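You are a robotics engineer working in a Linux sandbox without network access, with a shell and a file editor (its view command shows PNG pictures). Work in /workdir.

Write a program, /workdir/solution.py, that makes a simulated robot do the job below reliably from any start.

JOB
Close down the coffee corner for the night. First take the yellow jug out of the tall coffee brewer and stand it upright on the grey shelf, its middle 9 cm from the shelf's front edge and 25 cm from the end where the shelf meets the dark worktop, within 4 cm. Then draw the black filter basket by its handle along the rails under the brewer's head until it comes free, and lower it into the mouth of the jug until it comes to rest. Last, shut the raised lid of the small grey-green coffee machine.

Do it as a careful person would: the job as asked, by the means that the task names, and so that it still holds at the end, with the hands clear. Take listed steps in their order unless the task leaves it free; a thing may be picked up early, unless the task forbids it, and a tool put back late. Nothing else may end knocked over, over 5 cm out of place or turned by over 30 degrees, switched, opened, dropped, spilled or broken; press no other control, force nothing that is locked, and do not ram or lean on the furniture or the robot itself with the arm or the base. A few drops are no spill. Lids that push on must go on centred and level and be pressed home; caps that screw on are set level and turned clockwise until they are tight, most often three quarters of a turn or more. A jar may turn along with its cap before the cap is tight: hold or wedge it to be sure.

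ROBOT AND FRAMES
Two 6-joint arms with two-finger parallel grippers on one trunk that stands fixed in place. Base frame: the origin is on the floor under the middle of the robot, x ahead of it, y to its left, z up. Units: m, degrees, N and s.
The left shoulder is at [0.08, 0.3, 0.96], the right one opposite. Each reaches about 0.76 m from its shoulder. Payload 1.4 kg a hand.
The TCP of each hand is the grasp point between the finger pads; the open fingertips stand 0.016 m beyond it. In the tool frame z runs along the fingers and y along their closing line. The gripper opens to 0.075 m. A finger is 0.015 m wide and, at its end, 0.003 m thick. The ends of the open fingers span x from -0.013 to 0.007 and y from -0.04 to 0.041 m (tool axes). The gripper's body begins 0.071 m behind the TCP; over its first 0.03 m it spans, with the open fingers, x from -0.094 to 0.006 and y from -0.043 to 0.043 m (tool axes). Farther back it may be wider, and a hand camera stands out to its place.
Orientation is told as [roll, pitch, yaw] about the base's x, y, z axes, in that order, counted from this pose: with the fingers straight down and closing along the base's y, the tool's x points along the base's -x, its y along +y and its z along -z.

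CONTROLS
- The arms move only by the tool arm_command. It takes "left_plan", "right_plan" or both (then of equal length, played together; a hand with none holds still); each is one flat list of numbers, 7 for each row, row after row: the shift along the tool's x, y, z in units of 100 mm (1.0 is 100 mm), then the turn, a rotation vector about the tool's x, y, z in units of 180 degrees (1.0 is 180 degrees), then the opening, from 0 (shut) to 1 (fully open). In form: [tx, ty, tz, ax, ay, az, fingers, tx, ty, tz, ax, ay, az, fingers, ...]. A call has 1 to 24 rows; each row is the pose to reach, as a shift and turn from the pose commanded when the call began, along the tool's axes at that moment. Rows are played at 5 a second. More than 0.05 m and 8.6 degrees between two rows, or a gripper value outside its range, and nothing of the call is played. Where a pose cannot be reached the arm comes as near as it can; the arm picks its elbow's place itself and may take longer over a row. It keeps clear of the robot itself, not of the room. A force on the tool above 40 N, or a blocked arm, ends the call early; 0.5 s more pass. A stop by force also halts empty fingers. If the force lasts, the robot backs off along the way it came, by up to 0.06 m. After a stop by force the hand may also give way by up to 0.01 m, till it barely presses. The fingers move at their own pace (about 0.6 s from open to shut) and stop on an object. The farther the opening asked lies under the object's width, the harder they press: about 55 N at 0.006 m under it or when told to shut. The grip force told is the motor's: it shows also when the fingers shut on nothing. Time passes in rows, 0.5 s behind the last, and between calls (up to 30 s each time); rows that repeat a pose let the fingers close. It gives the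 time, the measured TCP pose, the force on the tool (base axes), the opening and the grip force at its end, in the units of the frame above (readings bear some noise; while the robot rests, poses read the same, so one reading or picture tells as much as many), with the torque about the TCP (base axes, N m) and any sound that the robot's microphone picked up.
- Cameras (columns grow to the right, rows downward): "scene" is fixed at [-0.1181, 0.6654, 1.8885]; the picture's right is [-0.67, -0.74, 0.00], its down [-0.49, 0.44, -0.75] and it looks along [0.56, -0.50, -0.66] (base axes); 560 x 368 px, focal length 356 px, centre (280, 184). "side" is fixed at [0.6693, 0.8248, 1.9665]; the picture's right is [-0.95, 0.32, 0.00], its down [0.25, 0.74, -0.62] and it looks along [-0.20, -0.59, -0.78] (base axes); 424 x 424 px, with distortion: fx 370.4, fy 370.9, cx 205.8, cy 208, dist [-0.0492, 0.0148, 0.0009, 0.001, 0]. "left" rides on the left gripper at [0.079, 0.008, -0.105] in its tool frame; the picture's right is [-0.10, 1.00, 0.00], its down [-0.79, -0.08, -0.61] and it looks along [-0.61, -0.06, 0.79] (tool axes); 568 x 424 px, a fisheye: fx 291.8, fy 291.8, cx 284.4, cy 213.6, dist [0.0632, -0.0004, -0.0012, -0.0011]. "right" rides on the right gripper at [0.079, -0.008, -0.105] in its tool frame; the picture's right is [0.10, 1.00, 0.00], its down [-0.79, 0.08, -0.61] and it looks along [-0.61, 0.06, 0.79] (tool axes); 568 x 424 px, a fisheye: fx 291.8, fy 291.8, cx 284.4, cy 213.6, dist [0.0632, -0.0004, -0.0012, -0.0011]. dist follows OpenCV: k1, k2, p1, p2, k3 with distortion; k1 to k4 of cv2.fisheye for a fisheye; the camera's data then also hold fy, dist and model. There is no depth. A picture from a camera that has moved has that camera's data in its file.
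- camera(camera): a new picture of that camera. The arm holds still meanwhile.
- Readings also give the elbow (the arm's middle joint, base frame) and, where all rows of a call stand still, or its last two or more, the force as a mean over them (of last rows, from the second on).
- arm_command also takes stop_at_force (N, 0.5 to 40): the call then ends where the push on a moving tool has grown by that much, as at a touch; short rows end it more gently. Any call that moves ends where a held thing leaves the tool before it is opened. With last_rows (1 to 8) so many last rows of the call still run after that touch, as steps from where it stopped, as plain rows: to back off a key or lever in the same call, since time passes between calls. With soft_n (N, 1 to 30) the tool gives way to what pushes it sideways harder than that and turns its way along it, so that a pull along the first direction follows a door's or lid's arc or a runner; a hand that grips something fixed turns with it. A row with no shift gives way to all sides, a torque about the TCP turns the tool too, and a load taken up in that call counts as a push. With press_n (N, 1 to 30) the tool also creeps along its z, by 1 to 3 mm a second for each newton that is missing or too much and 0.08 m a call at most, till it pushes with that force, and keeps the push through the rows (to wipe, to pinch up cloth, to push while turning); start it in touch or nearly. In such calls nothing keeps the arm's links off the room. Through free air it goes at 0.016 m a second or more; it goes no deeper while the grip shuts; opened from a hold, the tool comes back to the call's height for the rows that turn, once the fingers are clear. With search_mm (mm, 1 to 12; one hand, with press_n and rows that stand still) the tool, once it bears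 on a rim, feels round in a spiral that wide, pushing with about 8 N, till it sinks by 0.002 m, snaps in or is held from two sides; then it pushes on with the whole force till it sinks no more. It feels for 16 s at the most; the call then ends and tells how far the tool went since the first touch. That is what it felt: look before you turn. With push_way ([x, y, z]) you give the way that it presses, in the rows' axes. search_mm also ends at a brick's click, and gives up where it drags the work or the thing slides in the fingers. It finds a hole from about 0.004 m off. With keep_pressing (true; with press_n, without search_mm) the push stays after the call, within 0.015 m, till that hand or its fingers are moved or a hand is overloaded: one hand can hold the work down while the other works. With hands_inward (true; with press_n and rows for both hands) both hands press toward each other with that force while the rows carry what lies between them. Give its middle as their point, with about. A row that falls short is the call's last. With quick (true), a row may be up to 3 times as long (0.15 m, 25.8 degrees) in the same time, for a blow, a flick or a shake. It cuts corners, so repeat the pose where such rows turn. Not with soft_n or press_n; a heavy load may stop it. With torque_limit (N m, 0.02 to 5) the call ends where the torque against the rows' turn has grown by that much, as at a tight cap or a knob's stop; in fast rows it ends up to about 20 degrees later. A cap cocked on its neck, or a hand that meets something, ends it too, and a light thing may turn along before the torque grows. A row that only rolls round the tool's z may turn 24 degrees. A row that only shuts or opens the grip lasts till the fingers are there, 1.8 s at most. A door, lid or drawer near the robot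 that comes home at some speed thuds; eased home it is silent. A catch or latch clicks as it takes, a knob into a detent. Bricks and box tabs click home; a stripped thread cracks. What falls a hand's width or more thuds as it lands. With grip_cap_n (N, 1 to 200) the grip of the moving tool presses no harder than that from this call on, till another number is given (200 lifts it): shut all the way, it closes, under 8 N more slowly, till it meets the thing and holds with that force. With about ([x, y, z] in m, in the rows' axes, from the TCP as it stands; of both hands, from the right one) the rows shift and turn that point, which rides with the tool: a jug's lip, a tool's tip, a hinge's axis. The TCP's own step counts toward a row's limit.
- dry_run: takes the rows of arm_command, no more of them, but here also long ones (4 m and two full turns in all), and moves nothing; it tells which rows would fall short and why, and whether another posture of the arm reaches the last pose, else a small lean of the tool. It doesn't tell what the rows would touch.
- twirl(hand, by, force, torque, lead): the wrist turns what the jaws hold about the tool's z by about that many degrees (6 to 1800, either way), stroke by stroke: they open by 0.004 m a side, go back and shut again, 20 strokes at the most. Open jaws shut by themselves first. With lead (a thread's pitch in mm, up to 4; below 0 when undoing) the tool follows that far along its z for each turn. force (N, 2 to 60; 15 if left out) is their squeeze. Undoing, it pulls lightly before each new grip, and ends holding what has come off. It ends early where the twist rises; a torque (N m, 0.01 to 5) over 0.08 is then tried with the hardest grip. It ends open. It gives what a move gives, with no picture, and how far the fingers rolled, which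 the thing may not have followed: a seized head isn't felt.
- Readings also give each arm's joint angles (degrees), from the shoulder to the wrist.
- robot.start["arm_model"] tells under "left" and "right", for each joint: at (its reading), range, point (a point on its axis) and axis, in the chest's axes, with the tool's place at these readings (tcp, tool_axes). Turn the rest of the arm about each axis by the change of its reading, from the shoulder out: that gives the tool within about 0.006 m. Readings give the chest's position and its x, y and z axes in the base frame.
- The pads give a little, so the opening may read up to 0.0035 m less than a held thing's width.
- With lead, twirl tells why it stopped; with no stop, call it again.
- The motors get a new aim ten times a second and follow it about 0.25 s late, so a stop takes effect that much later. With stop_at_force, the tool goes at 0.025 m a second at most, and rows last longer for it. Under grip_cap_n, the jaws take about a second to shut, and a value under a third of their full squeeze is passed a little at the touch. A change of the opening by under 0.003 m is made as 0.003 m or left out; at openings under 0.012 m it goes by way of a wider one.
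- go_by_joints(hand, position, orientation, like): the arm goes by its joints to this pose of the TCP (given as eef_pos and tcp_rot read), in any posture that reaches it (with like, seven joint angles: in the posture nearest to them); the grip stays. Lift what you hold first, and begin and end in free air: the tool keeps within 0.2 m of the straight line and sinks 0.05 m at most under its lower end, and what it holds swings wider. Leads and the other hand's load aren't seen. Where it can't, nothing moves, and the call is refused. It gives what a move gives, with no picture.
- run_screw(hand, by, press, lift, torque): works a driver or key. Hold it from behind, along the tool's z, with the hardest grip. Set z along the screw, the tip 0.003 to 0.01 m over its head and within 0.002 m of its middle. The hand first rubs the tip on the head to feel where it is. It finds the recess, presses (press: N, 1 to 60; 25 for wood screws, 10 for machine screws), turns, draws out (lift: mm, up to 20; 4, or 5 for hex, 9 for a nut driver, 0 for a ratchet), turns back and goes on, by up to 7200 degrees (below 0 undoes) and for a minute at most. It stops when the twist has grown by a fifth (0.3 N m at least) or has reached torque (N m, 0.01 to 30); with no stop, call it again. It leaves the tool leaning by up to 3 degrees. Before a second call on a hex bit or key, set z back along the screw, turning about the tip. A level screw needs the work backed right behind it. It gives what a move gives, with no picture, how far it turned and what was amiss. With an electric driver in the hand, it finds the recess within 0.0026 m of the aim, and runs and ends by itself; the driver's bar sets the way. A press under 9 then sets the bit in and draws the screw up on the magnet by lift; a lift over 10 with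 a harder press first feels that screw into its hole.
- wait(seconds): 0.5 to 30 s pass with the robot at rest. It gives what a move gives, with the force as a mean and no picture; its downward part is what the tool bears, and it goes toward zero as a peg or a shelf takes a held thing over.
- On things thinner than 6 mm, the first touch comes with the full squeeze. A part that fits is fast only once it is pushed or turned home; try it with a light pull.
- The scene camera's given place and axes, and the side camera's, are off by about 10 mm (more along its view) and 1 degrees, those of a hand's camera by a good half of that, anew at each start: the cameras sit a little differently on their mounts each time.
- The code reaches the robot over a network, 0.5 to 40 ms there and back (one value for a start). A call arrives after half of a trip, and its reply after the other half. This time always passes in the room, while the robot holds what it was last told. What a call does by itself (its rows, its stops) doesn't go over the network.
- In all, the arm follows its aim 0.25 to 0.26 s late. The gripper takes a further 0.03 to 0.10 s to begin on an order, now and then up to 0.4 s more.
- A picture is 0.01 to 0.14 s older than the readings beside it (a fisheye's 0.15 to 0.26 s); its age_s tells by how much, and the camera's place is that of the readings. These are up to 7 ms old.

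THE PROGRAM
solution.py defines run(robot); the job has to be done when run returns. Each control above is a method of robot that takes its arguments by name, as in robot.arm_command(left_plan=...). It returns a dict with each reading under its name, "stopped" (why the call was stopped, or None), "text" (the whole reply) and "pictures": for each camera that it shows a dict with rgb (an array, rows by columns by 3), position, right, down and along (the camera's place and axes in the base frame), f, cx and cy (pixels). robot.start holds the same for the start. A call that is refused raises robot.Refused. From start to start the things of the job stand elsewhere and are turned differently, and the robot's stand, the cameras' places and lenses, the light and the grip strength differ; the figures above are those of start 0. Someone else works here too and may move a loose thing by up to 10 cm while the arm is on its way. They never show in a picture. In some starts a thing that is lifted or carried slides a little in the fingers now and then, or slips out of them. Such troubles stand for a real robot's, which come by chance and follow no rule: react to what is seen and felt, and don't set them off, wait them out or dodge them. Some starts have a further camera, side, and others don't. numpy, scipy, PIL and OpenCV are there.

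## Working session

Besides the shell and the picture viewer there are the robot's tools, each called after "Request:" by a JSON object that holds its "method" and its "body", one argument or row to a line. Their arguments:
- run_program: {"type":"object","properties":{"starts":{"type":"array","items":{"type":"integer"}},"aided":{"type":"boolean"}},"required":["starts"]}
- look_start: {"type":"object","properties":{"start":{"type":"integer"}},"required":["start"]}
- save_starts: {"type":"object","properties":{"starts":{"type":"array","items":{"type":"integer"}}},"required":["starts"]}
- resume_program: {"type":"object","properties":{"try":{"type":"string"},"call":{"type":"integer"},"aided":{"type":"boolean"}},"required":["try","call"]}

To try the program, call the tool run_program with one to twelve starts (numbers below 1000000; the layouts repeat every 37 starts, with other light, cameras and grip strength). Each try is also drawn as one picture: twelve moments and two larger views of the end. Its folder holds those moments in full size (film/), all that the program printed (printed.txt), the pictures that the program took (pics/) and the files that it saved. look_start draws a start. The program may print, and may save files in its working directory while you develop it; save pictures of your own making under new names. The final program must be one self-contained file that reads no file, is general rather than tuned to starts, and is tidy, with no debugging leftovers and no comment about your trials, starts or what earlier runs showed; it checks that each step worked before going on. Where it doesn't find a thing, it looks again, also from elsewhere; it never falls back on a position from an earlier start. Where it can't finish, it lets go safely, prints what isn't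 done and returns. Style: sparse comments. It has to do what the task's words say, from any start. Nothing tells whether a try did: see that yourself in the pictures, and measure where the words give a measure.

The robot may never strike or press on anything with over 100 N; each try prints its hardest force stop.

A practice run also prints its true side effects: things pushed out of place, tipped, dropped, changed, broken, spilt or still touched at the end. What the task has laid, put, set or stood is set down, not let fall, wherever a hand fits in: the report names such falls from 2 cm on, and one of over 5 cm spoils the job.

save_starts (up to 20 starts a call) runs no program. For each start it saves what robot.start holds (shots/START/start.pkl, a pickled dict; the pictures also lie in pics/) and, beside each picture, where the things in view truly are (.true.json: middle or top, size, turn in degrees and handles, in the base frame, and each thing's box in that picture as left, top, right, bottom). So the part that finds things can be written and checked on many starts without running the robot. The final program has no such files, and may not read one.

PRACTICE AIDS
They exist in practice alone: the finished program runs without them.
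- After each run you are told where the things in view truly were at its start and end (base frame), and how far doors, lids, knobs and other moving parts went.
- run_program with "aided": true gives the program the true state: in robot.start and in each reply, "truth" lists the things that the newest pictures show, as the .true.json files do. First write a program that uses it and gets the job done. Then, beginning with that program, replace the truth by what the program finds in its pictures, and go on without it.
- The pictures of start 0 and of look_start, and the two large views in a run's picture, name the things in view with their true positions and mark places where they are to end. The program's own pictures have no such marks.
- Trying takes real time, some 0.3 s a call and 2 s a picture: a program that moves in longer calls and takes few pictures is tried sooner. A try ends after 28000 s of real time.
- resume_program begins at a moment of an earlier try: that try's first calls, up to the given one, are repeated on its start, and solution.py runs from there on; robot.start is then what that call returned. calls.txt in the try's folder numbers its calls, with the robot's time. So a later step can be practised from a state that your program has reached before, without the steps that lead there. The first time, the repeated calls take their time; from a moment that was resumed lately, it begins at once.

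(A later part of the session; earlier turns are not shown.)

Request:
{"method": "run_program", "body": {
  "starts": [140,152,156,161,162,163,175,176,182,166]
}}

```text
start 140: the program ran to its end; ended at 286 s after 154 calls; force stops 0; side effects: none; picture: runs/035_start140/film.png
truly, at the start (base frame, m): yellow coffee jug middle [0.561, -0.306, 1.023], turned 6.0 degrees; coffee shelf top [0.55, 0.1, 0.9], turned -90.0 degrees; mesh filter basket middle [0.524, -0.335, 1.273], turned -90.0 degrees; coffee pad machine lid middle [0.637, -0.118, 1.251], turned to 60.0 degrees (shut 0.0, open 95.0); filter coffee brewer cord middle [0.525, -0.453, 0.922]; filter coffee brewer plug middle [0.51, -0.475, 1.0], turned -180.0 degrees; coffee pad machine brew button middle [0.516, -0.118, 1.1], slid to -0.0 (shut 0.0, open 0.004); coffee pad machine middle [0.647, -0.118, 1.035], turned -90.0 degrees; kitchen roll middle [0.765, 0.2, 1.027], turned -90.0 degrees; coffee drawers top drawer middle [0.461, 0.679, 0.766], slid to 0.0 (shut 0.0, open 0.39); steel airpot middle [0.684, 0.066, 1.052], turned -152.0 degrees
truly, at the end (base frame, m): yellow coffee jug middle [0.518, 0.216, 0.995], turned 153.0 degrees; coffee shelf top [0.55, 0.1, 0.9], turned -90.0 degrees; mesh filter basket middle [0.501, 0.183, 1.059], turned -63.0 degrees; coffee pad machine lid middle [0.595, -0.118, 1.193], turned to -0.0 degrees (shut 0.0, open 95.0); filter coffee brewer plug middle [0.51, -0.475, 1.0], turned -180.0 degrees; filter coffee brewer brew button middle [0.464, -0.397, 1.392], slid to -0.0 (shut 0.0, open 0.004); filter coffee brewer cord middle [0.525, -0.453, 0.922]; coffee pad machine brew button middle [0.517, -0.118, 1.1], slid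 to -0.0 (shut 0.0, open 0.004); filter coffee brewer tank lid middle [0.594, -0.335, 1.453], turned to -0.0 degrees (shut 0.0, open 100.0)
truly, parts that move: coffee pad machine lid turns from 0 (shut) to 95 (open) degrees: 60 at the start, -0 to 60 on the way, -0 at the end; coffee pad machine brew button slides from 0 (shut) to 4 (open) mm: -0 at the start, -0 to -0 on the way, -0 at the end; coffee drawers top drawer slides from 0 (shut) to 390 (open) mm: 0 at the start, 0 to 0 on the way, 0 at the end; filter coffee brewer brew button slides from 0 (shut) to 4 (open) mm: -0 at the start, -0 to -0 on the way, -0 at the end; filter coffee brewer tank lid turns from 0 (shut) to 100 (open) degrees: -0 at the start, -0 to -0 on the way, -0 at the end; steel airpot lid turns from 0 (shut) to 105 (open) degrees: -0 at the start, -0 to -0 on the way, -0 at the end; steel airpot pump button slides from 0 (shut) to 32 (open) mm: -0 at the start, -0 to -0 on the way, -0 at the end
SURVEY [ 0.094 -0.779] 9 
PLAN right rim az,dip [-51.  20.] roll 0.0 G [-0.049 -0.038  0.184] -> yaw 76
Trying again, as the jug does not seem to be where it was.
SURVEY [ 0.103 -0.808] 6 
PLAN right rim az,dip [-54.  20.] roll 0.0 G [-0.049 -0.038  0.184] -> yaw 73
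SURVEY [ 0.068 -0.791] 75 
PLAN right loop az,dip [-15.   0.] roll 0.0 G [ 0.109 -0.006  0.09 ] -> yaw 132
SURVEY [ 0.06  -0.803] 129 
PLAN left loop az,dip [-51.   0.] roll 0.0 G [0.103 0.    0.125] -> yaw 146
SURVEY [ 0.102 -0.266] 152 
PLAN right handle az,dip [0. 5.] roll 0.0 G [-0.119  0.    -0.002] -> yaw 30
SURVEY [ 0.101 -0.267] 153 
F 20 True [2. 0. 2.] [ 5. -6.]

start 152: the program ran to its end; ended at 228 s after 121 calls; force stops 0; side effects: none; picture: runs/035_start152/film.png
truly, at the start (base frame, m): yellow coffee jug middle [0.556, -0.266, 1.023], turned 0.0 degrees; coffee shelf top [0.55, 0.2, 0.9], turned -90.0 degrees; mesh filter basket middle [0.524, -0.235, 1.273], turned -90.0 degrees; coffee pad machine lid middle [0.637, -0.018, 1.251], turned to 60.0 degrees (shut 0.0, open 95.0); filter coffee brewer cord middle [0.525, -0.353, 0.922]; filter coffee brewer plug middle [0.51, -0.375, 1.0], turned -180.0 degrees; steel airpot middle [0.684, 0.166, 1.052], turned -152.0 degrees; kitchen roll middle [0.765, 0.3, 1.027], turned -90.0 degrees; coffee pad machine brew button middle [0.516, -0.018, 1.1], slid to -0.0 (shut 0.0, open 0.004); coffee pad machine middle [0.647, -0.018, 1.035], turned -90.0 degrees
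truly, at the end (base frame, m): yellow coffee jug middle [0.521, 0.329, 0.995], turned 76.0 degrees; coffee shelf top [0.55, 0.2, 0.9], turned -90.0 degrees; mesh filter basket middle [0.478, 0.272, 1.07], turned -50.0 degrees; coffee pad machine lid middle [0.594, -0.018, 1.193], turned to -0.0 degrees (shut 0.0, open 95.0); filter coffee brewer plug middle [0.51, -0.375, 1.0], turned -180.0 degrees; filter coffee brewer brew button middle [0.464, -0.297, 1.392], slid to -0.0 (shut 0.0, open 0.004); filter coffee brewer cord middle [0.525, -0.353, 0.922]
truly, parts that move: coffee pad machine lid turns from 0 (shut) to 95 (open) degrees: 60 at the start, -0 to 60 on the way, -0 at the end; coffee pad machine brew button slides from 0 (shut) to 4 (open) mm: -0 at the start, -0 to -0 on the way, -0 at the end; filter coffee brewer brew button slides from 0 (shut) to 4 (open) mm: -0 at the start, -0 to -0 on the way, -0 at the end; filter coffee brewer tank lid turns from 0 (shut) to 100 (open) degrees: -0 at the start, -0 to -0 on the way, -0 at the end; steel airpot lid turns from 0 (shut) to 105 (open) degrees: -0 at the start, -0 to -0 on the way, -0 at the end; steel airpot pump button slides from 0 (shut) to 32 (open) mm: -0 at the start, -0 to -0 on the way, -0 at the end; coffee drawers top drawer slides from 0 (shut) to 390 (open) mm: 0 at the start, 0 to 0 on the way, 0 at the end
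SURVEY [ 0.089 -0.835] 2 
PLAN right rim az,dip [-18.5  20. ] roll 0.0 G [0.029 0.055 0.184] -> yaw 75
SURVEY [ 0.059 -0.801] 76 
PLAN left loop az,dip [-13.5   0. ] roll 0.0 G [ 0.109 -0.006  0.125] -> yaw 76
SURVEY [ 0.076 -0.267] 75 
PLAN right handle az,dip [0. 0.] roll 0.0 G [-0.119  0.    -0.002] -> yaw 40
SURVEY [ 0.074 -0.268] 75 
F 12 True [ 2. -1.  3.] [15. -6.]

start 156: the program ran to its end; ended at 216 s after 111 calls; force stops 0; side effects: none; picture: runs/035_start156/film.png
truly, at the start (base frame, m): yellow coffee jug middle [0.561, -0.13, 1.023], turned -77.0 degrees; coffee shelf top [0.55, 0.3, 0.9], turned -90.0 degrees; mesh filter basket middle [0.524, -0.135, 1.273], turned -90.0 degrees; coffee pad machine lid middle [0.637, 0.082, 1.251], turned to 60.0 degrees (shut 0.0, open 95.0); filter coffee brewer plug middle [0.51, -0.275, 1.0], turned -180.0 degrees; coffee pad machine brew button middle [0.516, 0.082, 1.1], slid to -0.0 (shut 0.0, open 0.004); steel airpot middle [0.684, 0.266, 1.052], turned -152.0 degrees; coffee pad machine middle [0.647, 0.082, 1.035], turned -90.0 degrees; kitchen roll middle [0.765, 0.4, 1.027], turned -90.0 degrees; pad machine water tank middle [0.742, 0.082, 1.038], turned -90.0 degrees
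truly, at the end (base frame, m): yellow coffee jug middle [0.524, 0.409, 0.995], turned -96.0 degrees; coffee shelf top [0.55, 0.3, 0.9], turned -90.0 degrees; mesh filter basket middle [0.481, 0.435, 1.062], turned -95.0 degrees; coffee pad machine lid middle [0.594, 0.082, 1.193], turned to -0.0 degrees (shut 0.0, open 95.0); filter coffee brewer plug middle [0.51, -0.275, 1.0], turned -180.0 degrees; filter coffee brewer cord middle [0.525, -0.253, 0.922]; filter coffee brewer brew button middle [0.464, -0.197, 1.392], slid to -0.0 (shut 0.0, open 0.004)
truly, parts that move: coffee pad machine lid turns from 0 (shut) to 95 (open) degrees: 60 at the start, -0 to 60 on the way, -0 at the end; coffee pad machine brew button slides from 0 (shut) to 4 (open) mm: -0 at the start, -0 to -0 on the way, -0 at the end; steel airpot lid turns from 0 (shut) to 105 (open) degrees: -0 at the start, -0 to -0 on the way, -0 at the end; filter coffee brewer brew button slides from 0 (shut) to 4 (open) mm: -0 at the start, -0 to -0 on the way, -0 at the end; filter coffee brewer tank lid turns from 0 (shut) to 100 (open) degrees: -0 at the start, -0 to -0 on the way, -0 at the end; steel airpot pump button slides from 0 (shut) to 32 (open) mm: -0 at the start, -0 to -0 on the way, -0 at the end
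SURVEY [ 0.113 -0.774] -76 
PLAN right loop az,dip [ 5.5 10. ] roll 0.0 G [ 0.108 -0.006  0.126] -> yaw -116
SURVEY [ 0.059 -0.8  ] -106 
PLAN left loop az,dip [-16.5   0. ] roll 0.0 G [0.109 0.006 0.125] -> yaw -106
SURVEY [ 0.09  -0.236] -99 
PLAN left handle az,dip [  0. -20.] roll 0.0 G [-0.119  0.    -0.002] -> yaw 0
SURVEY [ 0.088 -0.236] -96 
F 12 True [2. 0. 3.] [-20.  -6.]

start 161: the program ran to its end; ended at 213 s after 112 calls; force stops 0; side effects: none; picture: runs/035_start161/film.png
truly, at the start (base frame, m): yellow coffee jug middle [0.567, -0.248, 1.023], turned -90.0 degrees; coffee shelf top [0.55, 0.2, 0.9], turned -90.0 degrees; mesh filter basket middle [0.524, -0.235, 1.273], turned -90.0 degrees; coffee pad machine lid middle [0.637, -0.018, 1.251], turned to 60.0 degrees (shut 0.0, open 95.0); filter coffee brewer cord middle [0.525, -0.353, 0.922]; filter coffee brewer plug middle [0.51, -0.375, 1.0], turned -180.0 degrees; steel airpot middle [0.684, 0.166, 1.052], turned -152.0 degrees; kitchen roll middle [0.765, 0.3, 1.027], turned -90.0 degrees; coffee pad machine brew button middle [0.516, -0.018, 1.1], slid to -0.0 (shut 0.0, open 0.004); coffee pad machine middle [0.647, -0.018, 1.035], turned -90.0 degrees
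truly, at the end (base frame, m): yellow coffee jug middle [0.518, 0.316, 0.995], turned -133.0 degrees; coffee shelf top [0.55, 0.2, 0.9], turned -90.0 degrees; mesh filter basket middle [0.505, 0.298, 1.069], turned -40.0 degrees; coffee pad machine lid middle [0.594, -0.018, 1.193], turned to -0.0 degrees (shut 0.0, open 95.0); filter coffee brewer plug middle [0.51, -0.375, 1.0], turned -180.0 degrees; filter coffee brewer brew button middle [0.464, -0.297, 1.392], slid to -0.0 (shut 0.0, open 0.004); filter coffee brewer cord middle [0.525, -0.353, 0.922]
truly, parts that move: coffee pad machine lid turns from 0 (shut) to 95 (open) degrees: 60 at the start, -0 to 60 on the way, -0 at the end; coffee pad machine brew button slides from 0 (shut) to 4 (open) mm: -0 at the start, -0 to -0 on the way, -0 at the end; steel airpot lid turns from 0 (shut) to 105 (open) degrees: -0 at the start, -0 to -0 on the way, -0 at the end; filter coffee brewer brew button slides from 0 (shut) to 4 (open) mm: -0 at the start, -0 to -0 on the way, -0 at the end; filter coffee brewer tank lid turns from 0 (shut) to 100 (open) degrees: -0 at the start, -0 to -0 on the way, -0 at the end; steel airpot pump button slides from 0 (shut) to 32 (open) mm: -0 at the start, -0 to -0 on the way, -0 at the end
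SURVEY [ 0.126 -0.791] -90 
PLAN right loop az,dip [ 0. 10.] roll 0.0 G [0.109 0.006 0.124] -> yaw -137
SURVEY [ 0.073 -0.8  ] -132 
PLAN right loop az,dip [28.  0.] roll 0.0 G [0.103 0.002 0.125] -> yaw -132
SURVEY [ 0.1   -0.233] -135 
PLAN right handle az,dip [  0. -10.] roll 0.0 G [-0.119  0.    -0.002] -> yaw 50
SURVEY [ 0.097 -0.236] -135 
F 20 True [ 2. -1.  3.] [15. -6.]

start 162: the program ran to its end; ended at 219 s after 115 calls; force stops 0; side effects: none; picture: runs/035_start162/film.png
truly, at the start (base frame, m): yellow coffee jug middle [0.556, -0.247, 1.023], turned -91.0 degrees; coffee shelf top [0.55, 0.2, 0.9], turned -90.0 degrees; mesh filter basket middle [0.524, -0.235, 1.273], turned -90.0 degrees; coffee pad machine lid middle [0.637, -0.018, 1.251], turned to 60.0 degrees (shut 0.0, open 95.0); filter coffee brewer cord middle [0.525, -0.353, 0.922]; filter coffee brewer plug middle [0.51, -0.375, 1.0], turned -180.0 degrees; steel airpot middle [0.684, 0.166, 1.052], turned -152.0 degrees; kitchen roll middle [0.765, 0.3, 1.027], turned -90.0 degrees; coffee pad machine brew button middle [0.516, -0.018, 1.1], slid to -0.0 (shut 0.0, open 0.004); coffee pad machine middle [0.647, -0.018, 1.035], turned -90.0 degrees
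truly, at the end (base frame, m): yellow coffee jug middle [0.529, 0.301, 0.995], turned -96.0 degrees; coffee shelf top [0.55, 0.2, 0.9], turned -90.0 degrees; mesh filter basket middle [0.501, 0.291, 1.069], turned -40.0 degrees; coffee pad machine lid middle [0.594, -0.018, 1.193], turned to -0.0 degrees (shut 0.0, open 95.0); filter coffee brewer plug middle [0.51, -0.375, 1.0], turned -180.0 degrees; filter coffee brewer brew button middle [0.464, -0.297, 1.392], slid to -0.0 (shut 0.0, open 0.004); filter coffee brewer cord middle [0.525, -0.353, 0.922]
truly, parts that move: coffee pad machine lid turns from 0 (shut) to 95 (open) degrees: 60 at the start, -0 to 60 on the way, -0 at the end; coffee pad machine brew button slides from 0 (shut) to 4 (open) mm: -0 at the start, -0 to -0 on the way, -0 at the end; steel airpot lid turns from 0 (shut) to 105 (open) degrees: -0 at the start, -0 to -0 on the way, -0 at the end; filter coffee brewer tank lid turns from 0 (shut) to 100 (open) degrees: -0 at the start, -0 to -0 on the way, -0 at the end; filter coffee brewer brew button slides from 0 (shut) to 4 (open) mm: -0 at the start, -0 to -0 on the way, -0 at the end; steel airpot pump button slides from 0 (shut) to 32 (open) mm: -0 at the start, -0 to -0 on the way, -0 at the end
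SURVEY [ 0.115 -0.79 ] -92 
PLAN right loop az,dip [-1.5 10. ] roll 0.0 G [0.109 0.006 0.124] -> yaw -132
SURVEY [ 0.064 -0.798] -117 
PLAN right loop az,dip [13. 10.] roll 0.0 G [0.105 0.005 0.124] -> yaw -97
SURVEY [ 0.092 -0.243] -96 
PLAN right handle az,dip [0. 0.] roll 0.0 G [-0.119  0.    -0.002] -> yaw 50
SURVEY [ 0.091 -0.244] -96 
F 28 True [-0. -1.  3.] [15. -6.]

start 163: the program ran to its end; ended at 218 s after 114 calls; force stops 0; side effects: none; picture: runs/035_start163/film.png
truly, at the start (base frame, m): yellow coffee jug middle [0.586, -0.227, 1.023], turned -67.0 degrees; coffee shelf top [0.55, 0.2, 0.9], turned -90.0 degrees; mesh filter basket middle [0.524, -0.235, 1.273], turned -90.0 degrees; coffee pad machine lid middle [0.637, -0.018, 1.251], turned to 60.0 degrees (shut 0.0, open 95.0); filter coffee brewer cord middle [0.525, -0.353, 0.922]; filter coffee brewer plug middle [0.51, -0.375, 1.0], turned -180.0 degrees; steel airpot middle [0.684, 0.166, 1.052], turned -152.0 degrees; kitchen roll middle [0.765, 0.3, 1.027], turned -90.0 degrees; coffee pad machine brew button middle [0.516, -0.018, 1.1], slid to -0.0 (shut 0.0, open 0.004); coffee pad machine middle [0.647, -0.018, 1.035], turned -90.0 degrees
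truly, at the end (base frame, m): yellow coffee jug middle [0.53, 0.301, 0.995], turned -91.0 degrees; coffee shelf top [0.55, 0.2, 0.9], turned -90.0 degrees; mesh filter basket middle [0.499, 0.29, 1.069], turned -40.0 degrees; coffee pad machine lid middle [0.594, -0.018, 1.193], turned to -0.0 degrees (shut 0.0, open 95.0); filter coffee brewer plug middle [0.51, -0.375, 1.0], turned -180.0 degrees; filter coffee brewer brew button middle [0.464, -0.297, 1.392], slid to -0.0 (shut 0.0, open 0.004); filter coffee brewer cord middle [0.525, -0.353, 0.922]
truly, parts that move: coffee pad machine lid turns from 0 (shut) to 95 (open) degrees: 60 at the start, -0 to 60 on the way, -0 at the end; coffee pad machine brew button slides from 0 (shut) to 4 (open) mm: -0 at the start, -0 to -0 on the way, -0 at the end; steel airpot lid turns from 0 (shut) to 105 (open) degrees: -0 at the start, -0 to -0 on the way, -0 at the end; filter coffee brewer brew button slides from 0 (shut) to 4 (open) mm: -0 at the start, -0 to -0 on the way, -0 at the end; filter coffee brewer tank lid turns from 0 (shut) to 100 (open) degrees: -0 at the start, -0 to -0 on the way, -0 at the end; steel airpot pump button slides from 0 (shut) to 32 (open) mm: -0 at the start, -0 to -0 on the way, -0 at the end
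SURVEY [ 0.135 -0.773] -66 
PLAN right loop az,dip [4. 0.] roll 0.0 G [ 0.107 -0.006  0.125] -> yaw -116
SURVEY [ 0.065 -0.799] -112 
PLAN right loop az,dip [ 7.5 10. ] roll 0.0 G [0.106 0.005 0.124] -> yaw -92
SURVEY [ 0.092 -0.243] -92 
PLAN right handle az,dip [ 0. -5.] roll 0.0 G [-0.119  0.    -0.002] -> yaw 50
SURVEY [ 0.091 -0.244] -93 
F 20 True [ 2. -0.  3.] [15. -6.]

start 175: the program ran to its end; ended at 268 s after 143 calls; force stops 0; side effects: none; picture: runs/035_start175/film.png
truly, at the start (base frame, m): yellow coffee jug middle [0.557, -0.206, 1.023], turned 1.0 degrees; coffee shelf top [0.55, 0.2, 0.9], turned -90.0 degrees; mesh filter basket middle [0.524, -0.235, 1.273], turned -90.0 degrees; coffee pad machine lid middle [0.637, -0.018, 1.251], turned to 60.0 degrees (shut 0.0, open 95.0); filter coffee brewer cord middle [0.525, -0.353, 0.922]; filter coffee brewer plug middle [0.51, -0.375, 1.0], turned -180.0 degrees; steel airpot middle [0.684, 0.166, 1.052], turned -152.0 degrees; kitchen roll middle [0.765, 0.3, 1.027], turned -90.0 degrees; coffee pad machine brew button middle [0.516, -0.018, 1.1], slid to -0.0 (shut 0.0, open 0.004); coffee pad machine middle [0.647, -0.018, 1.035], turned -90.0 degrees
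truly, at the end (base frame, m): yellow coffee jug middle [0.513, 0.326, 0.995], turned 140.0 degrees; coffee shelf top [0.55, 0.2, 0.9], turned -90.0 degrees; mesh filter basket middle [0.504, 0.274, 1.059], turned -40.0 degrees; coffee pad machine lid middle [0.594, -0.018, 1.193], turned to -0.0 degrees (shut 0.0, open 95.0); filter coffee brewer plug middle [0.51, -0.375, 1.0], turned -180.0 degrees; filter coffee brewer brew button middle [0.464, -0.297, 1.392], slid to -0.0 (shut 0.0, open 0.004); filter coffee brewer cord middle [0.525, -0.353, 0.922]
truly, parts that move: coffee pad machine lid turns from 0 (shut) to 95 (open) degrees: 60 at the start, -0 to 60 on the way, -0 at the end; coffee pad machine brew button slides from 0 (shut) to 4 (open) mm: -0 at the start, -0 to -0 on the way, -0 at the end; steel airpot lid turns from 0 (shut) to 105 (open) degrees: -0 at the start, -0 to -0 on the way, -0 at the end; filter coffee brewer brew button slides from 0 (shut) to 4 (open) mm: -0 at the start, -0 to -0 on the way, -0 at the end; filter coffee brewer tank lid turns from 0 (shut) to 100 (open) degrees: -0 at the start, -0 to -0 on the way, -0 at the end; steel airpot pump button slides from 0 (shut) to 32 (open) mm: -0 at the start, -0 to -0 on the way, -0 at the end
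SURVEY [ 0.09  -0.776] 0 
PLAN right rim az,dip [-40.  20.] roll 0.0 G [-0.033 -0.052  0.184] -> yaw 57
SURVEY [ 0.067 -0.795] 57 
PLAN right rim az,dip [-43.  20.] roll 0.0 G [-0.062  0.003  0.184] -> yaw 124
SURVEY [ 0.066 -0.796] 119 
PLAN left loop az,dip [-41.5   0. ] roll 0.0 G [ 0.103 -0.002  0.125] -> yaw 138
SURVEY [ 0.096 -0.26 ] 140 
PLAN right handle az,dip [0. 0.] roll 0.0 G [-0.119  0.    -0.002] -> yaw 50
SURVEY [ 0.094 -0.262] 141 
F 20 True [ 2. -1.  3.] [15. -6.]

start 176: the program ran to its end; ended at 224 s after 118 calls; force stops 0; side effects: none; picture: runs/035_start176/film.png
truly, at the start (base frame, m): yellow coffee jug middle [0.566, -0.206, 1.023], turned -3.0 degrees; coffee shelf top [0.55, 0.2, 0.9], turned -90.0 degrees; mesh filter basket middle [0.524, -0.235, 1.273], turned -90.0 degrees; coffee pad machine lid middle [0.637, -0.018, 1.251], turned to 60.0 degrees (shut 0.0, open 95.0); filter coffee brewer cord middle [0.525, -0.353, 0.922]; filter coffee brewer plug middle [0.51, -0.375, 1.0], turned -180.0 degrees; steel airpot middle [0.684, 0.166, 1.052], turned -152.0 degrees; kitchen roll middle [0.765, 0.3, 1.027], turned -90.0 degrees; coffee pad machine brew button middle [0.516, -0.018, 1.1], slid to -0.0 (shut 0.0, open 0.004); coffee pad machine middle [0.647, -0.018, 1.035], turned -90.0 degrees
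truly, at the end (base frame, m): yellow coffee jug middle [0.522, 0.33, 0.995], turned 127.0 degrees; coffee shelf top [0.55, 0.2, 0.9], turned -90.0 degrees; mesh filter basket middle [0.502, 0.283, 1.059], turned -53.0 degrees; coffee pad machine lid middle [0.594, -0.018, 1.193], turned to -0.0 degrees (shut 0.0, open 95.0); filter coffee brewer plug middle [0.51, -0.375, 1.0], turned -180.0 degrees; filter coffee brewer brew button middle [0.464, -0.297, 1.392], slid to -0.0 (shut 0.0, open 0.004); filter coffee brewer cord middle [0.525, -0.353, 0.922]
truly, parts that move: coffee pad machine lid turns from 0 (shut) to 95 (open) degrees: 60 at the start, -0 to 60 on the way, -0 at the end; coffee pad machine brew button slides from 0 (shut) to 4 (open) mm: -0 at the start, -0 to -0 on the way, -0 at the end; filter coffee brewer brew button slides from 0 (shut) to 4 (open) mm: -0 at the start, -0 to -0 on the way, -0 at the end; filter coffee brewer tank lid turns from 0 (shut) to 100 (open) degrees: -0 at the start, -0 to -0 on the way, -0 at the end; steel airpot lid turns from 0 (shut) to 105 (open) degrees: -0 at the start, -0 to -0 on the way, -0 at the end; steel airpot pump button slides from 0 (shut) to 32 (open) mm: -0 at the start, -0 to -0 on the way, -0 at the end; coffee drawers top drawer slides from 0 (shut) to 390 (open) mm: 0 at the start, 0 to 0 on the way, 0 at the end
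SURVEY [ 0.1   -0.775] -3 
PLAN right rim az,dip [-43.  20.] roll 0.0 G [-0.033 -0.052  0.184] -> yaw 64
SURVEY [ 0.053 -0.795] 70 
PLAN left loop az,dip [-9.5  0. ] roll 0.0 G [ 0.11  -0.006  0.09 ] -> yaw 127
SURVEY [ 0.099 -0.261] 129 
PLAN right handle az,dip [ 0. -5.] roll 0.0 G [-0.119  0.    -0.002] -> yaw 40
SURVEY [ 0.099 -0.261] 129 
F 12 True [ 2. -0.  5.] [15. -6.]

start 182: the program ran to its end; ended at 321 s after 173 calls; force stops 0; side effects: none; picture: runs/035_start182/film.png
truly, at the start (base frame, m): yellow coffee jug middle [0.575, -0.214, 1.023], turned -28.0 degrees; coffee shelf top [0.55, 0.2, 0.9], turned -90.0 degrees; mesh filter basket middle [0.524, -0.235, 1.273], turned -90.0 degrees; coffee pad machine lid middle [0.637, -0.018, 1.251], turned to 60.0 degrees (shut 0.0, open 95.0); filter coffee brewer cord middle [0.525, -0.353, 0.922]; filter coffee brewer plug middle [0.51, -0.375, 1.0], turned -180.0 degrees; steel airpot middle [0.684, 0.166, 1.052], turned -152.0 degrees; kitchen roll middle [0.765, 0.3, 1.027], turned -90.0 degrees; coffee pad machine brew button middle [0.516, -0.018, 1.1], slid to -0.0 (shut 0.0, open 0.004); coffee pad machine middle [0.647, -0.018, 1.035], turned -90.0 degrees
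truly, at the end (base frame, m): yellow coffee jug middle [0.522, 0.329, 0.995], turned 111.0 degrees; coffee shelf top [0.55, 0.2, 0.9], turned -90.0 degrees; mesh filter basket middle [0.505, 0.267, 1.06], turned -34.0 degrees; coffee pad machine lid middle [0.594, -0.018, 1.193], turned to -0.0 degrees (shut 0.0, open 95.0); filter coffee brewer plug middle [0.51, -0.375, 1.0], turned -180.0 degrees; filter coffee brewer brew button middle [0.464, -0.297, 1.392], slid to -0.0 (shut 0.0, open 0.004); filter coffee brewer cord middle [0.525, -0.353, 0.922]
truly, parts that move: coffee pad machine lid turns from 0 (shut) to 95 (open) degrees: 60 at the start, -0 to 60 on the way, -0 at the end; coffee pad machine brew button slides from 0 (shut) to 4 (open) mm: -0 at the start, -0 to -0 on the way, -0 at the end; steel airpot lid turns from 0 (shut) to 105 (open) degrees: -0 at the start, -0 to -0 on the way, -0 at the end; filter coffee brewer brew button slides from 0 (shut) to 4 (open) mm: -0 at the start, -0 to -0 on the way, -0 at the end; filter coffee brewer tank lid turns from 0 (shut) to 100 (open) degrees: -0 at the start, -0 to -0 on the way, -0 at the end; steel airpot pump button slides from 0 (shut) to 32 (open) mm: -0 at the start, -0 to -0 on the way, -0 at the end
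SURVEY [ 0.111 -0.771] 2 
PLAN right rim az,dip [-38.5  20. ] roll 0.0 G [-0.033 -0.052  0.184] -> yaw 58
SURVEY [ 0.066 -0.791] 30 
PLAN right rim az,dip [-20.  20.] roll 0.0 G [0.052 0.033 0.184] -> yaw 110
  STOP 71 stopped in row 8 (right hand): the arm was blocked; the commanded pose is now the measured one
Trying again, as the right arm came to a halt (stopped in row 8 (right hand): the arm was blocked; the commanded pose is now the measured one).
SURVEY [ 0.066 -0.802] 111 
PLAN left loop az,dip [-29.   0.] roll 0.0 G [ 0.104 -0.004  0.125] -> yaw 118
SURVEY [ 0.101 -0.29 ] 114 
PLAN left loop az,dip [-16.   0.] roll 0.0 G [ 0.105 -0.005  0.125] -> yaw 114
SURVEY [ 0.096 -0.263] 114 
PLAN right handle az,dip [0. 0.] roll 0.0 G [-0.119  0.    -0.002] -> yaw 50
SURVEY [ 0.092 -0.267] 111 
F 12 True [2. 1. 3.] [10. -6.]

start 166: the program ran to its end; ended at 265 s after 144 calls; force stops 0; side effects: none; picture: runs/035_start166/film.png
truly, at the start (base frame, m): yellow coffee jug middle [0.599, -0.176, 1.023], turned 59.0 degrees; coffee shelf top [0.55, 0.25, 0.9], turned -90.0 degrees; mesh filter basket middle [0.524, -0.185, 1.273], turned -90.0 degrees; coffee pad machine lid middle [0.637, 0.032, 1.251], turned to 60.0 degrees (shut 0.0, open 95.0); filter coffee brewer plug middle [0.51, -0.325, 1.0], turned -180.0 degrees; steel airpot middle [0.684, 0.216, 1.052], turned -152.0 degrees; coffee pad machine brew button middle [0.516, 0.032, 1.1], slid to -0.0 (shut 0.0, open 0.004); coffee pad machine middle [0.647, 0.032, 1.035], turned -90.0 degrees; kitchen roll middle [0.765, 0.35, 1.027], turned -90.0 degrees
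truly, at the end (base frame, m): yellow coffee jug middle [0.516, 0.368, 0.995], turned 153.0 degrees; coffee shelf top [0.55, 0.25, 0.9], turned -90.0 degrees; mesh filter basket middle [0.499, 0.336, 1.059], turned -63.0 degrees; coffee pad machine lid middle [0.594, 0.032, 1.193], turned to -0.0 degrees (shut 0.0, open 95.0); filter coffee brewer plug middle [0.51, -0.325, 1.0], turned -180.0 degrees; filter coffee brewer brew button middle [0.464, -0.247, 1.392], slid to -0.0 (shut 0.0, open 0.004); filter coffee brewer cord middle [0.525, -0.303, 0.922]
truly, parts that move: coffee pad machine lid turns from 0 (shut) to 95 (open) degrees: 60 at the start, 0 to 60 on the way, -0 at the end; coffee pad machine brew button slides from 0 (shut) to 4 (open) mm: -0 at the start, -0 to -0 on the way, -0 at the end; steel airpot lid turns from 0 (shut) to 105 (open) degrees: -0 at the start, -0 to -0 on the way, -0 at the end; filter coffee brewer brew button slides from 0 (shut) to 4 (open) mm: -0 at the start, -0 to -0 on the way, -0 at the end; filter coffee brewer tank lid turns from 0 (shut) to 100 (open) degrees: -0 at the start, -0 to -0 on the way, -0 at the end; steel airpot pump button slides from 0 (shut) to 32 (open) mm: -0 at the start, -0 to -0 on the way, -0 at the end
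SURVEY [ 0.143 -0.817] 58 
PLAN right rim az,dip [-1.5 15. ] roll 0.0 G [-0.049 -0.038  0.187] -> yaw 75
  STOP 32 stopped in row 8 (right hand): the arm was blocked; the commanded pose is now the measured one
SURVEY [ 0.062 -0.799] 64 
PLAN right loop az,dip [-9.5  0. ] roll 0.0 G [0.107 0.006 0.125] -> yaw 131
SURVEY [ 0.063 -0.807] 129 
PLAN left loop az,dip [-41.   0.] roll 0.0 G [ 0.103 -0.001  0.125] -> yaw 156
SURVEY [ 0.098 -0.26 ] 153 
PLAN left handle az,dip [-60.   0.] roll 1.0 G [-0.123  0.     0.   ] -> yaw 27
SURVEY [ 0.099 -0.265] 153 
F 28 True [-3. -3.  2.] [-15.  -6.]
```

```bash
cd /workdir; sed -n '/^-- move_jug/,$p' runs/035_start182/log.txt | cut -c1-210 | sed -n 1,110p
```

```text
-- move_jug t 42.9
PLAN right rim az,dip [-38.5  20. ] roll 0.0 G [-0.033 -0.052  0.184] -> yaw 58
21 err [-0.5 -2.1 -1.2] 0.4 right p [ 0.013 -0.774  0.252] az,dip [-38.1  20.1] lag [-0.5 -2.1 -1.2] F [-2.0, -3.5, -3.1] open 0.0359 0.0
22 align right 0.56 shift [ -3.6 -22.5   8.2] turn [ 1.5 -2.5 -0.7]
22   fit jug 0.44 [ 0.11  -0.775  0.03 ] yaw 1.5 tilt 0.1 toward -6 | was [ 0.111 -0.771  0.028] | 
-- grasp t 49.7
23 err [-1.2  0.4  0.6] 0.3 right p [ 0.011 -0.776  0.253] az,dip [-38.5  19.8] lag [-1.2  0.4  0.6] F [-1.4, -2.3, -3.4] open 0.0359 0.0
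24 err [-2.7  1.5  6.7] 0.8 right p [ 0.053 -0.81   0.236] az,dip [-38.5  19.6] lag [-2.7  1.5  6.7] F [-0.1, 0.4, 1.7] open 0.0359 0.0
25 trim right p [ 0.056 -0.812  0.228] az,dip [-38.5  19.9] lag [-2.8  1.1  5.9] F [-0.8, 0.7, 1.7] open 0.0359 0.1
26 err [-2.   1.1  6. ] 0.7 right p [ 0.076 -0.828  0.218] az,dip [-38.7  19.4] lag [-2.   1.1  6. ] F [0.0, 1.0, 1.7] open 0.0359 0.0
27 trim right p [ 0.079 -0.829  0.212] az,dip [-38.4  20.1] lag [-1.4  0.5  6.1] F [-1.3, 0.5, 1.4] open 0.0359 0.0
28 grip 0.000 right p [ 0.079 -0.829  0.212] az,dip [-38.3  20.1] lag [-0.5  0.8  6. ] F [-1.6, -0.2, 0.0] open 0.0105 56.2
29   fit jug 0.92 [ 0.105 -0.774  0.031] yaw 1.7 tilt 1.4 toward -22 | was [ 0.11  -0.775  0.028] | 
29   fit jug 0.93 [ 0.105 -0.774  0.031] yaw 1.8 tilt 1.5 toward -20 | was [ 0.11  -0.775  0.028] | 
29   fit jug 0.93 [ 0.104 -0.773  0.031] yaw 1.9 tilt 1.7 toward -22 | was [ 0.11  -0.775  0.028] | 
30 err [-1.2  0.2 -2.4] 1.1 right p [ 0.079 -0.829  0.213] az,dip [-38.1  19.7] lag [ -1.5   1.6 -19.7] F [3.8, 1.8, 0.4] open 0.0105 56.1
31   fit jug 0.93 [ 0.105 -0.774  0.032] yaw 1.9 tilt 1.1 toward -14 | was [ 0.105 -0.774  0.032] | 
31   fit jug 0.93 [ 0.105 -0.774  0.032] yaw 1.9 tilt 1.1 toward -15 | was [ 0.105 -0.774  0.032] | 
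31   fit jug 0.93 [ 0.105 -0.774  0.032] yaw 1.8 tilt 1.1 toward -13 | was [ 0.105 -0.774  0.032] | 
32 err [-3.1 -0.2 -2.4] 1.3 right p [ 0.022 -0.858  0.213] az,dip [-28.8  19.7] lag [ -4.4  -0.1 -18.8] F [2.7, 1.7, 1.1] open 0.0105 55.7
33   fit jug 0.93 [ 0.037 -0.802  0.031] yaw 11.5 tilt 1.5 toward 20 | was [ 0.038 -0.801  0.032] | 
33   fit jug 0.93 [ 0.037 -0.802  0.031] yaw 11.5 tilt 1.5 toward 20 | was [ 0.038 -0.801  0.032] | 
33   fit jug 0.93 [ 0.037 -0.802  0.031] yaw 11.6 tilt 1.5 toward 19 | was [ 0.038 -0.801  0.032] | 
34 err [-7.  -1.1 -0.6] 1.2 right p [ 0.05  -0.861  0.216] az,dip [ 0.9 19.6] lag [ -8.1  -3.1 -18.6] F [-3.4, 0.5, -3.8] open 0.0103 56.5
35   fit jug 0.91 [ 0.036 -0.804  0.034] yaw 40.4 tilt 1.6 toward 47 | was [ 0.036 -0.801  0.035] | 
35   fit jug 0.91 [ 0.035 -0.805  0.033] yaw 40.3 tilt 1.9 toward 39 | was [ 0.036 -0.801  0.035] | 
35   fit jug 0.91 [ 0.035 -0.805  0.033] yaw 40.0 tilt 2.0 toward 38 | was [ 0.036 -0.801  0.035] | 
36 err [-5.2  1.7 -0. ] 0.9 right p [ 0.093 -0.853  0.216] az,dip [18.8 19.2] lag [ -5.   -1.2 -17.5] F [-4.0, 0.1, -5.1] open 0.0103 56.3
37   fit jug 0.82 [ 0.065 -0.796  0.036] yaw 57.4 tilt 0.7 toward -63 | was [ 0.063 -0.798  0.036] | 
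37   fit jug 0.82 [ 0.066 -0.795  0.037] yaw 57.3 tilt 0.7 toward -83 | was [ 0.063 -0.798  0.036] | 
37   fit jug 0.84 [ 0.066 -0.795  0.037] yaw 57.1 tilt 0.7 toward -82 | was [ 0.063 -0.798  0.036] | 
-- set_down t 72.4
38 err [-4.7  2.6  7.4] 0.5 right p [ 0.093 -0.853  0.216] az,dip [19.3 19.1] lag [ -4.8  -0.3 -10. ] F [-5.7, 0.9, -4.3] open 0.0103 55.6
39 err [-3.2  1.5  6.8] 0.6 right p [ 0.094 -0.854  0.215] az,dip [19.5 18.7] lag [-3.2  1.5  6.8] F [-4.5, 0.1, 0.9] open 0.0103 55.7
-- let_go t 76.0
40 grip 0.036 right p [ 0.095 -0.854  0.214] az,dip [19.5 18.8] lag [-2.8  1.7  5.9] F [-2.4, 0.2, 0.9] open 0.0363 0.0
41 err [2.3 0.5 1. ] 0.4 right p [ 0.017 -0.882  0.254] az,dip [19.2 18.6] lag [2.3 0.5 1. ] F [1.7, 0.6, 1.3] open 0.0363 0.0
42 err [-0.4 -0.1  0.1] 0.5 right p [-0.068 -0.874  0.268] az,dip [20.2 41.7] lag [-0.4 -0.1  0.1] F [-1.6, -0.4, -2.4] open 0.075 0.1
43 align right 0.66 shift [  0.6 -22.5   1.3] turn [ 0.9  0.4 -3.5]
43   fit jug 0.7 [ 0.066 -0.792  0.028] yaw -0.0 tilt 0.0 toward -179 | was [ 0.046 -0.801  0.028] | 
43   fit jug 0.71 [ 0.067 -0.791  0.028] yaw 58.2 tilt 0.0 toward 22 | was [ 0.07  -0.8    0.028] | 
43   fit jug 0.72 [ 0.067 -0.791  0.028] yaw 27.0 tilt 0.0 toward 27 | was [ 0.067 -0.791  0.028] | 
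44 err [-0.5  0.8 -0.6] 0.6 right p [-0.068 -0.736  0.267] az,dip [-19.3  42.2] lag [-0.5  0.8 -0.6] F [-1.8, -2.7, -4.3] open 0.075 0.0
45 align right 0.65 shift [  0.8 -18.    4.2] turn [ 1.5 -2.8 -2.8]
45   fit jug 0.65 [ 0.063 -0.79   0.029] yaw -0.0 tilt 0.0 toward 108 | was [ 0.064 -0.789  0.028] | 
45   fit jug 0.81 [ 0.063 -0.79   0.029] yaw 30.2 tilt 0.0 toward 113 | was [ 0.067 -0.791  0.028] | 
45   fit jug 0.72 [ 0.067 -0.791  0.029] yaw 4.5 tilt 0.0 toward 21 | was [ 0.066 -0.791  0.029] | 
45   fit jug 0.66 [ 0.063 -0.79   0.029] yaw 4.5 tilt 0.0 toward 93 | was [ 0.066 -0.791  0.029] | 
-- park t 85.3
46 err [ 0.1 -0.3 -1.2] 0.3 right p [-0.169 -0.999  0.249] az,dip [-35.4  50.1] lag [ 0.1 -0.3 -1.2] F [0.2, 1.1, -0.6] open 0.075 0.1
47 err [-0.9  2.6 -1.1] 0.7 left p [-0.209 -0.44   0.249] az,dip [-47.9  50.5] lag [-0.9  2.6 -1.1] F [-0.1, 2.2, -1.8] open 0.075 0.0
48 align left 0.73 shift [  7.9 -11.9 -10.4] turn [ 4.7 -1.  -0.6]
48   fit jug 0.83 [ 0.063 -0.788  0.028] yaw 0.0 tilt 0.0 toward 121 | was [ 0.064 -0.789  0.028] | 
48   fit jug 0.84 [ 0.063 -0.787  0.028] yaw 27.9 tilt 0.1 toward 49 | was [ 0.066 -0.791  0.028] | 
48   fit jug 0.72 [ 0.066 -0.791  0.029] yaw 30.0 tilt 0.0 toward 25 | was [ 0.064 -0.79   0.029] | 
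48   fit jug 0.84 [ 0.062 -0.79   0.029] yaw 30.1 tilt 0.1 toward 84 | was [ 0.064 -0.79   0.029] | 
48   fit jug 0.87 [ 0.062 -0.787  0.029] yaw 29.4 tilt 0.0 toward 65 | was [ 0.064 -0.79   0.029] | 
SURVEY [ 0.066 -0.791] 30 
-- move_jug t 92.6
PLAN right rim az,dip [-20.  20.] roll 0.0 G [0.052 0.033 0.184] -> yaw 110
-- park t 92.6
49 err [-0.3 -1.  -0.3] 0.8 left p [-0.147 -0.141  0.25 ] az,dip [24.4 50.5] lag [-0.3 -1.  -0.3] F [-1.3, -1.4, -4.0] open 0.075 0.0
50 err [-2.4 -0.6 -1.6] 0.6 right p [ 0.013 -0.708  0.251] az,dip [-19.7  20.5] lag [-2.4 -0.6 -1.6] F [-2.2, -3.1, -2.8] open 0.0359 0.1
51 align right 0.61 shift [ -2.2 -18.1   4. ] turn [ 2.4 -2.6 -2.4]
51   fit jug 0.75 [ 0.066 -0.791  0.029] yaw 31.2 tilt 0.1 toward 10 | was [ 0.066 -0.791  0.028] | 
-- grasp t 101.6
52 err [ 0.4  1.3 -0.5] 0.3 right p [ 0.014 -0.707  0.252] az,dip [-18.6  20. ] lag [ 0.4  1.3 -0.5] F [0.4, 0.0, 0.4] open 0.0359 0.1
53 err [-2.3 -2.3  5.9] 0.9 right p [ 0.064 -0.729  0.235] az,dip [-18.9  19.3] lag [-2.3 -2.3  5.9] F [-0.3, 1.0, 1.7] open 0.0359 0.0
54 trim right p [ 0.067 -0.726  0.226] az,dip [-18.8  20.2] lag [-2.1 -1.7  3. ] F [-2.2, -1.2, -1.1] open 0.0359 0.1
55 trim right p [ 0.067 -0.726  0.227] az,dip [-18.8  20.3] lag [-1.8 -1.2  0.6] F [-3.4, -1.8, -2.7] open 0.0359 0.0
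56 err [-2.7 -0.1  5.2] 0.5 right p [ 0.09  -0.736  0.217] az,dip [-18.9  19.6] lag [-2.7 -0.1  5.2] F [-1.3, 0.5, 1.5] open 0.0359 0.1
57 trim right p [ 0.093 -0.735  0.211] az,dip [-18.7  20.2] lag [-2.5  0.9  4.4] F [-2.2, -0.5, 0.7] open 0.0359 0.0
58 grip 0.000 right p [ 0.093 -0.735  0.211] az,dip [-18.9  20.1] lag [-2.4  0.7  4.6] F [-0.5, 0.4, 0.4] open 0.0103 56.6
59   fit jug 0.85 [ 0.069 -0.791  0.028] yaw 32.5 tilt 0.5 toward 26 | was [ 0.066 -0.791  0.028] | 
59   fit jug 0.84 [ 0.069 -0.791  0.028] yaw 33.0 tilt 0.6 toward 23 | was [ 0.066 -0.791  0.028] | 
59   fit jug 0.82 [ 0.069 -0.791  0.029] yaw 33.7 tilt 0.5 toward 29 | was [ 0.066 -0.791  0.028] | 
60 err [-0.5  0.2 -5.9] 1.1 right p [ 0.09  -0.736  0.212] az,dip [-20.   20.6] lag [  0.3   4.4 -21.5] F [-4.2, -4.1, -6.7] open 0.0103 55.7
61   fit jug 0.69 [ 0.061 -0.793  0.031] yaw 32.7 tilt 2.4 toward 12 | was [ 0.062 -0.792  0.03 ] | 
61   fit jug 0.72 [ 0.06  -0.793  0.031] yaw 33.1 tilt 2.8 toward 8 | was [ 0.062 -0.792  0.03 ] | 
61   fit jug 0.71 [ 0.06  -0.793  0.031] yaw 33.8 tilt 2.8 toward 8 | was [ 0.062 -0.792  0.03 ] | 
62 err [-1.4  0.1 -5.4] 1.8 right p [ 0.057 -0.742  0.213] az,dip [-13.   19.9] lag [ -1.5   3.5 -21.1] F [2.6, 2.1, -0.5] open 0.0103 55.9
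63   fit jug 0.68 [ 0.037 -0.802  0.03 ] yaw 39.6 tilt 2.0 toward 19 | was [ 0.038 -0.802  0.031] | 
63   fit jug 0.68 [ 0.037 -0.802  0.03 ] yaw 39.6 tilt 2.1 toward 17 | was [ 0.038 -0.802  0.031] | 
63   fit jug 0.68 [ 0.037 -0.802  0.03 ] yaw 39.6 tilt 2.1 toward 17 | was [ 0.038 -0.802  0.031] | 
64 err [-0.1 -2.  -1.2] 0.8 right p [ 0.018 -0.749  0.217] az,dip [27.4 18.8] lag [ -1.7  -1.5 -19.1] F [2.2, 0.4, -1.2] open 0.0101 55.9
65   fit jug 0.82 [ 0.042 -0.806  0.033] yaw 78.8 tilt 0.6 toward 76 | was [ 0.044 -0.804  0.034] | 
65   fit jug 0.84 [ 0.039 -0.808  0.032] yaw 78.4 tilt 1.6 toward 51 | was [ 0.044 -0.804  0.034] | 
65   fit jug 0.83 [ 0.043 -0.805  0.033] yaw 77.9 tilt 0.5 toward 99 | was [ 0.044 -0.804  0.034] | 
66 err [-2.3  1.3  3.5] 0.5 right p [ 0.019 -0.765  0.223] az,dip [58.8 18.2] lag [ -1.7  -0.7 -11.5] F [-3.7, 2.3, -5.1] open 0.0101 56.1
67   fit jug 0.8 [ 0.07  -0.798  0.039] yaw 110.5 tilt 0.8 toward 164 | was [ 0.069 -0.799  0.039] | 
67   fit jug 0.47 [ 0.053 -0.811  0.03 ] yaw 107.4 tilt 4.0 toward 57 | was [ 0.069 -0.799  0.039] | 
67   fit jug 0.5 [ 0.051 -0.816  0.028] yaw 106.3 tilt 5.5 toward 61 | was [ 0.069 -0.799  0.039] | 
-- set_down t 124.7
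68 err [-0.3  1.8  9.5] 1.5 right p [ 0.021 -0.765  0.222] az,dip [58.7 17.8] lag [-0.  -0.2 -5.5] F [3.6, -1.1, 2.5] open 0.0101 56.3
69 err [0.4 1.1 7.7] 1.8 right p [ 0.022 -0.766  0.22 ] az,dip [58.5 17.6] lag [0.4 1.1 7.7] F [-1.6, 0.8, 1.1] open 0.0101 55.7
-- let_go t 127.9
70 grip 0.036 right p [ 0.021 -0.766  0.22 ] az,dip [58.6 17.6] lag [-0.   1.1  7.3] F [-1.1, 1.4, 0.5] open 0.0361 0.1
  STOP 71 stopped in row 8 (right hand): the arm was blocked; the commanded pose is now the measured one
72 renewed None right p [-0.015 -0.804  0.243] az,dip [60.8 18.4] lag [-0.1  0.4  0.1] F [0.8, -0.1, -0.6] open 0.0361 0.0
  !! let_go the right arm came to a halt (stopped in row 8 (right hand): the arm was blocked; the commanded pose is now the measured one)
  !! move_jug the right arm came to a halt (stopped in row 8 (right hand): the arm was blocked; the commanded pose is now the measured one)
  !! move_jug the right arm came to a halt (stopped in row 8 (right hand): the arm was blocked; the commanded pose is now the measured one)
Trying again, as the right arm came to a halt (stopped in row 8 (right hand): the arm was blocked; the commanded pose is now the measured one).
73 err [ 2.3 -1.7 -3.2] 0.2 right p [-0.066 -0.875  0.265] az,dip [20.3 42.1] lag [ 2.3 -1.7 -3.2] F [-0.4, -0.9, -3.6] open 0.075 0.1
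74 align right 0.6 shift [ -0.  -22.3   0.8] turn [ 0.8  0.5 -3.5]
74   fit jug 0.72 [ 0.067 -0.801  0.028] yaw -0.0 tilt 0.0 toward -77 | was [ 0.076 -0.795  0.028] | 
74   fit jug 0.71 [ 0.067 -0.801  0.028] yaw 109.5 tilt 0.1 toward 120 | was [ 0.07  -0.8    0.028] | 
74   fit jug 0.71 [ 0.067 -0.801  0.028] yaw 109.5 tilt 0.1 toward 118 | was [ 0.067 -0.801  0.028] | 
75 err [ 1.5 -0.5  0. ] 0.6 right p [-0.066 -0.737  0.268] az,dip [-19.4  42.4] lag [ 1.5 -0.5  0. ] F [-2.4, -2.6, -3.8] open 0.075 0.1
76 align right 0.62 shift [  0.9 -18.2   4.2] turn [ 1.6 -2.7 -2.8]
```

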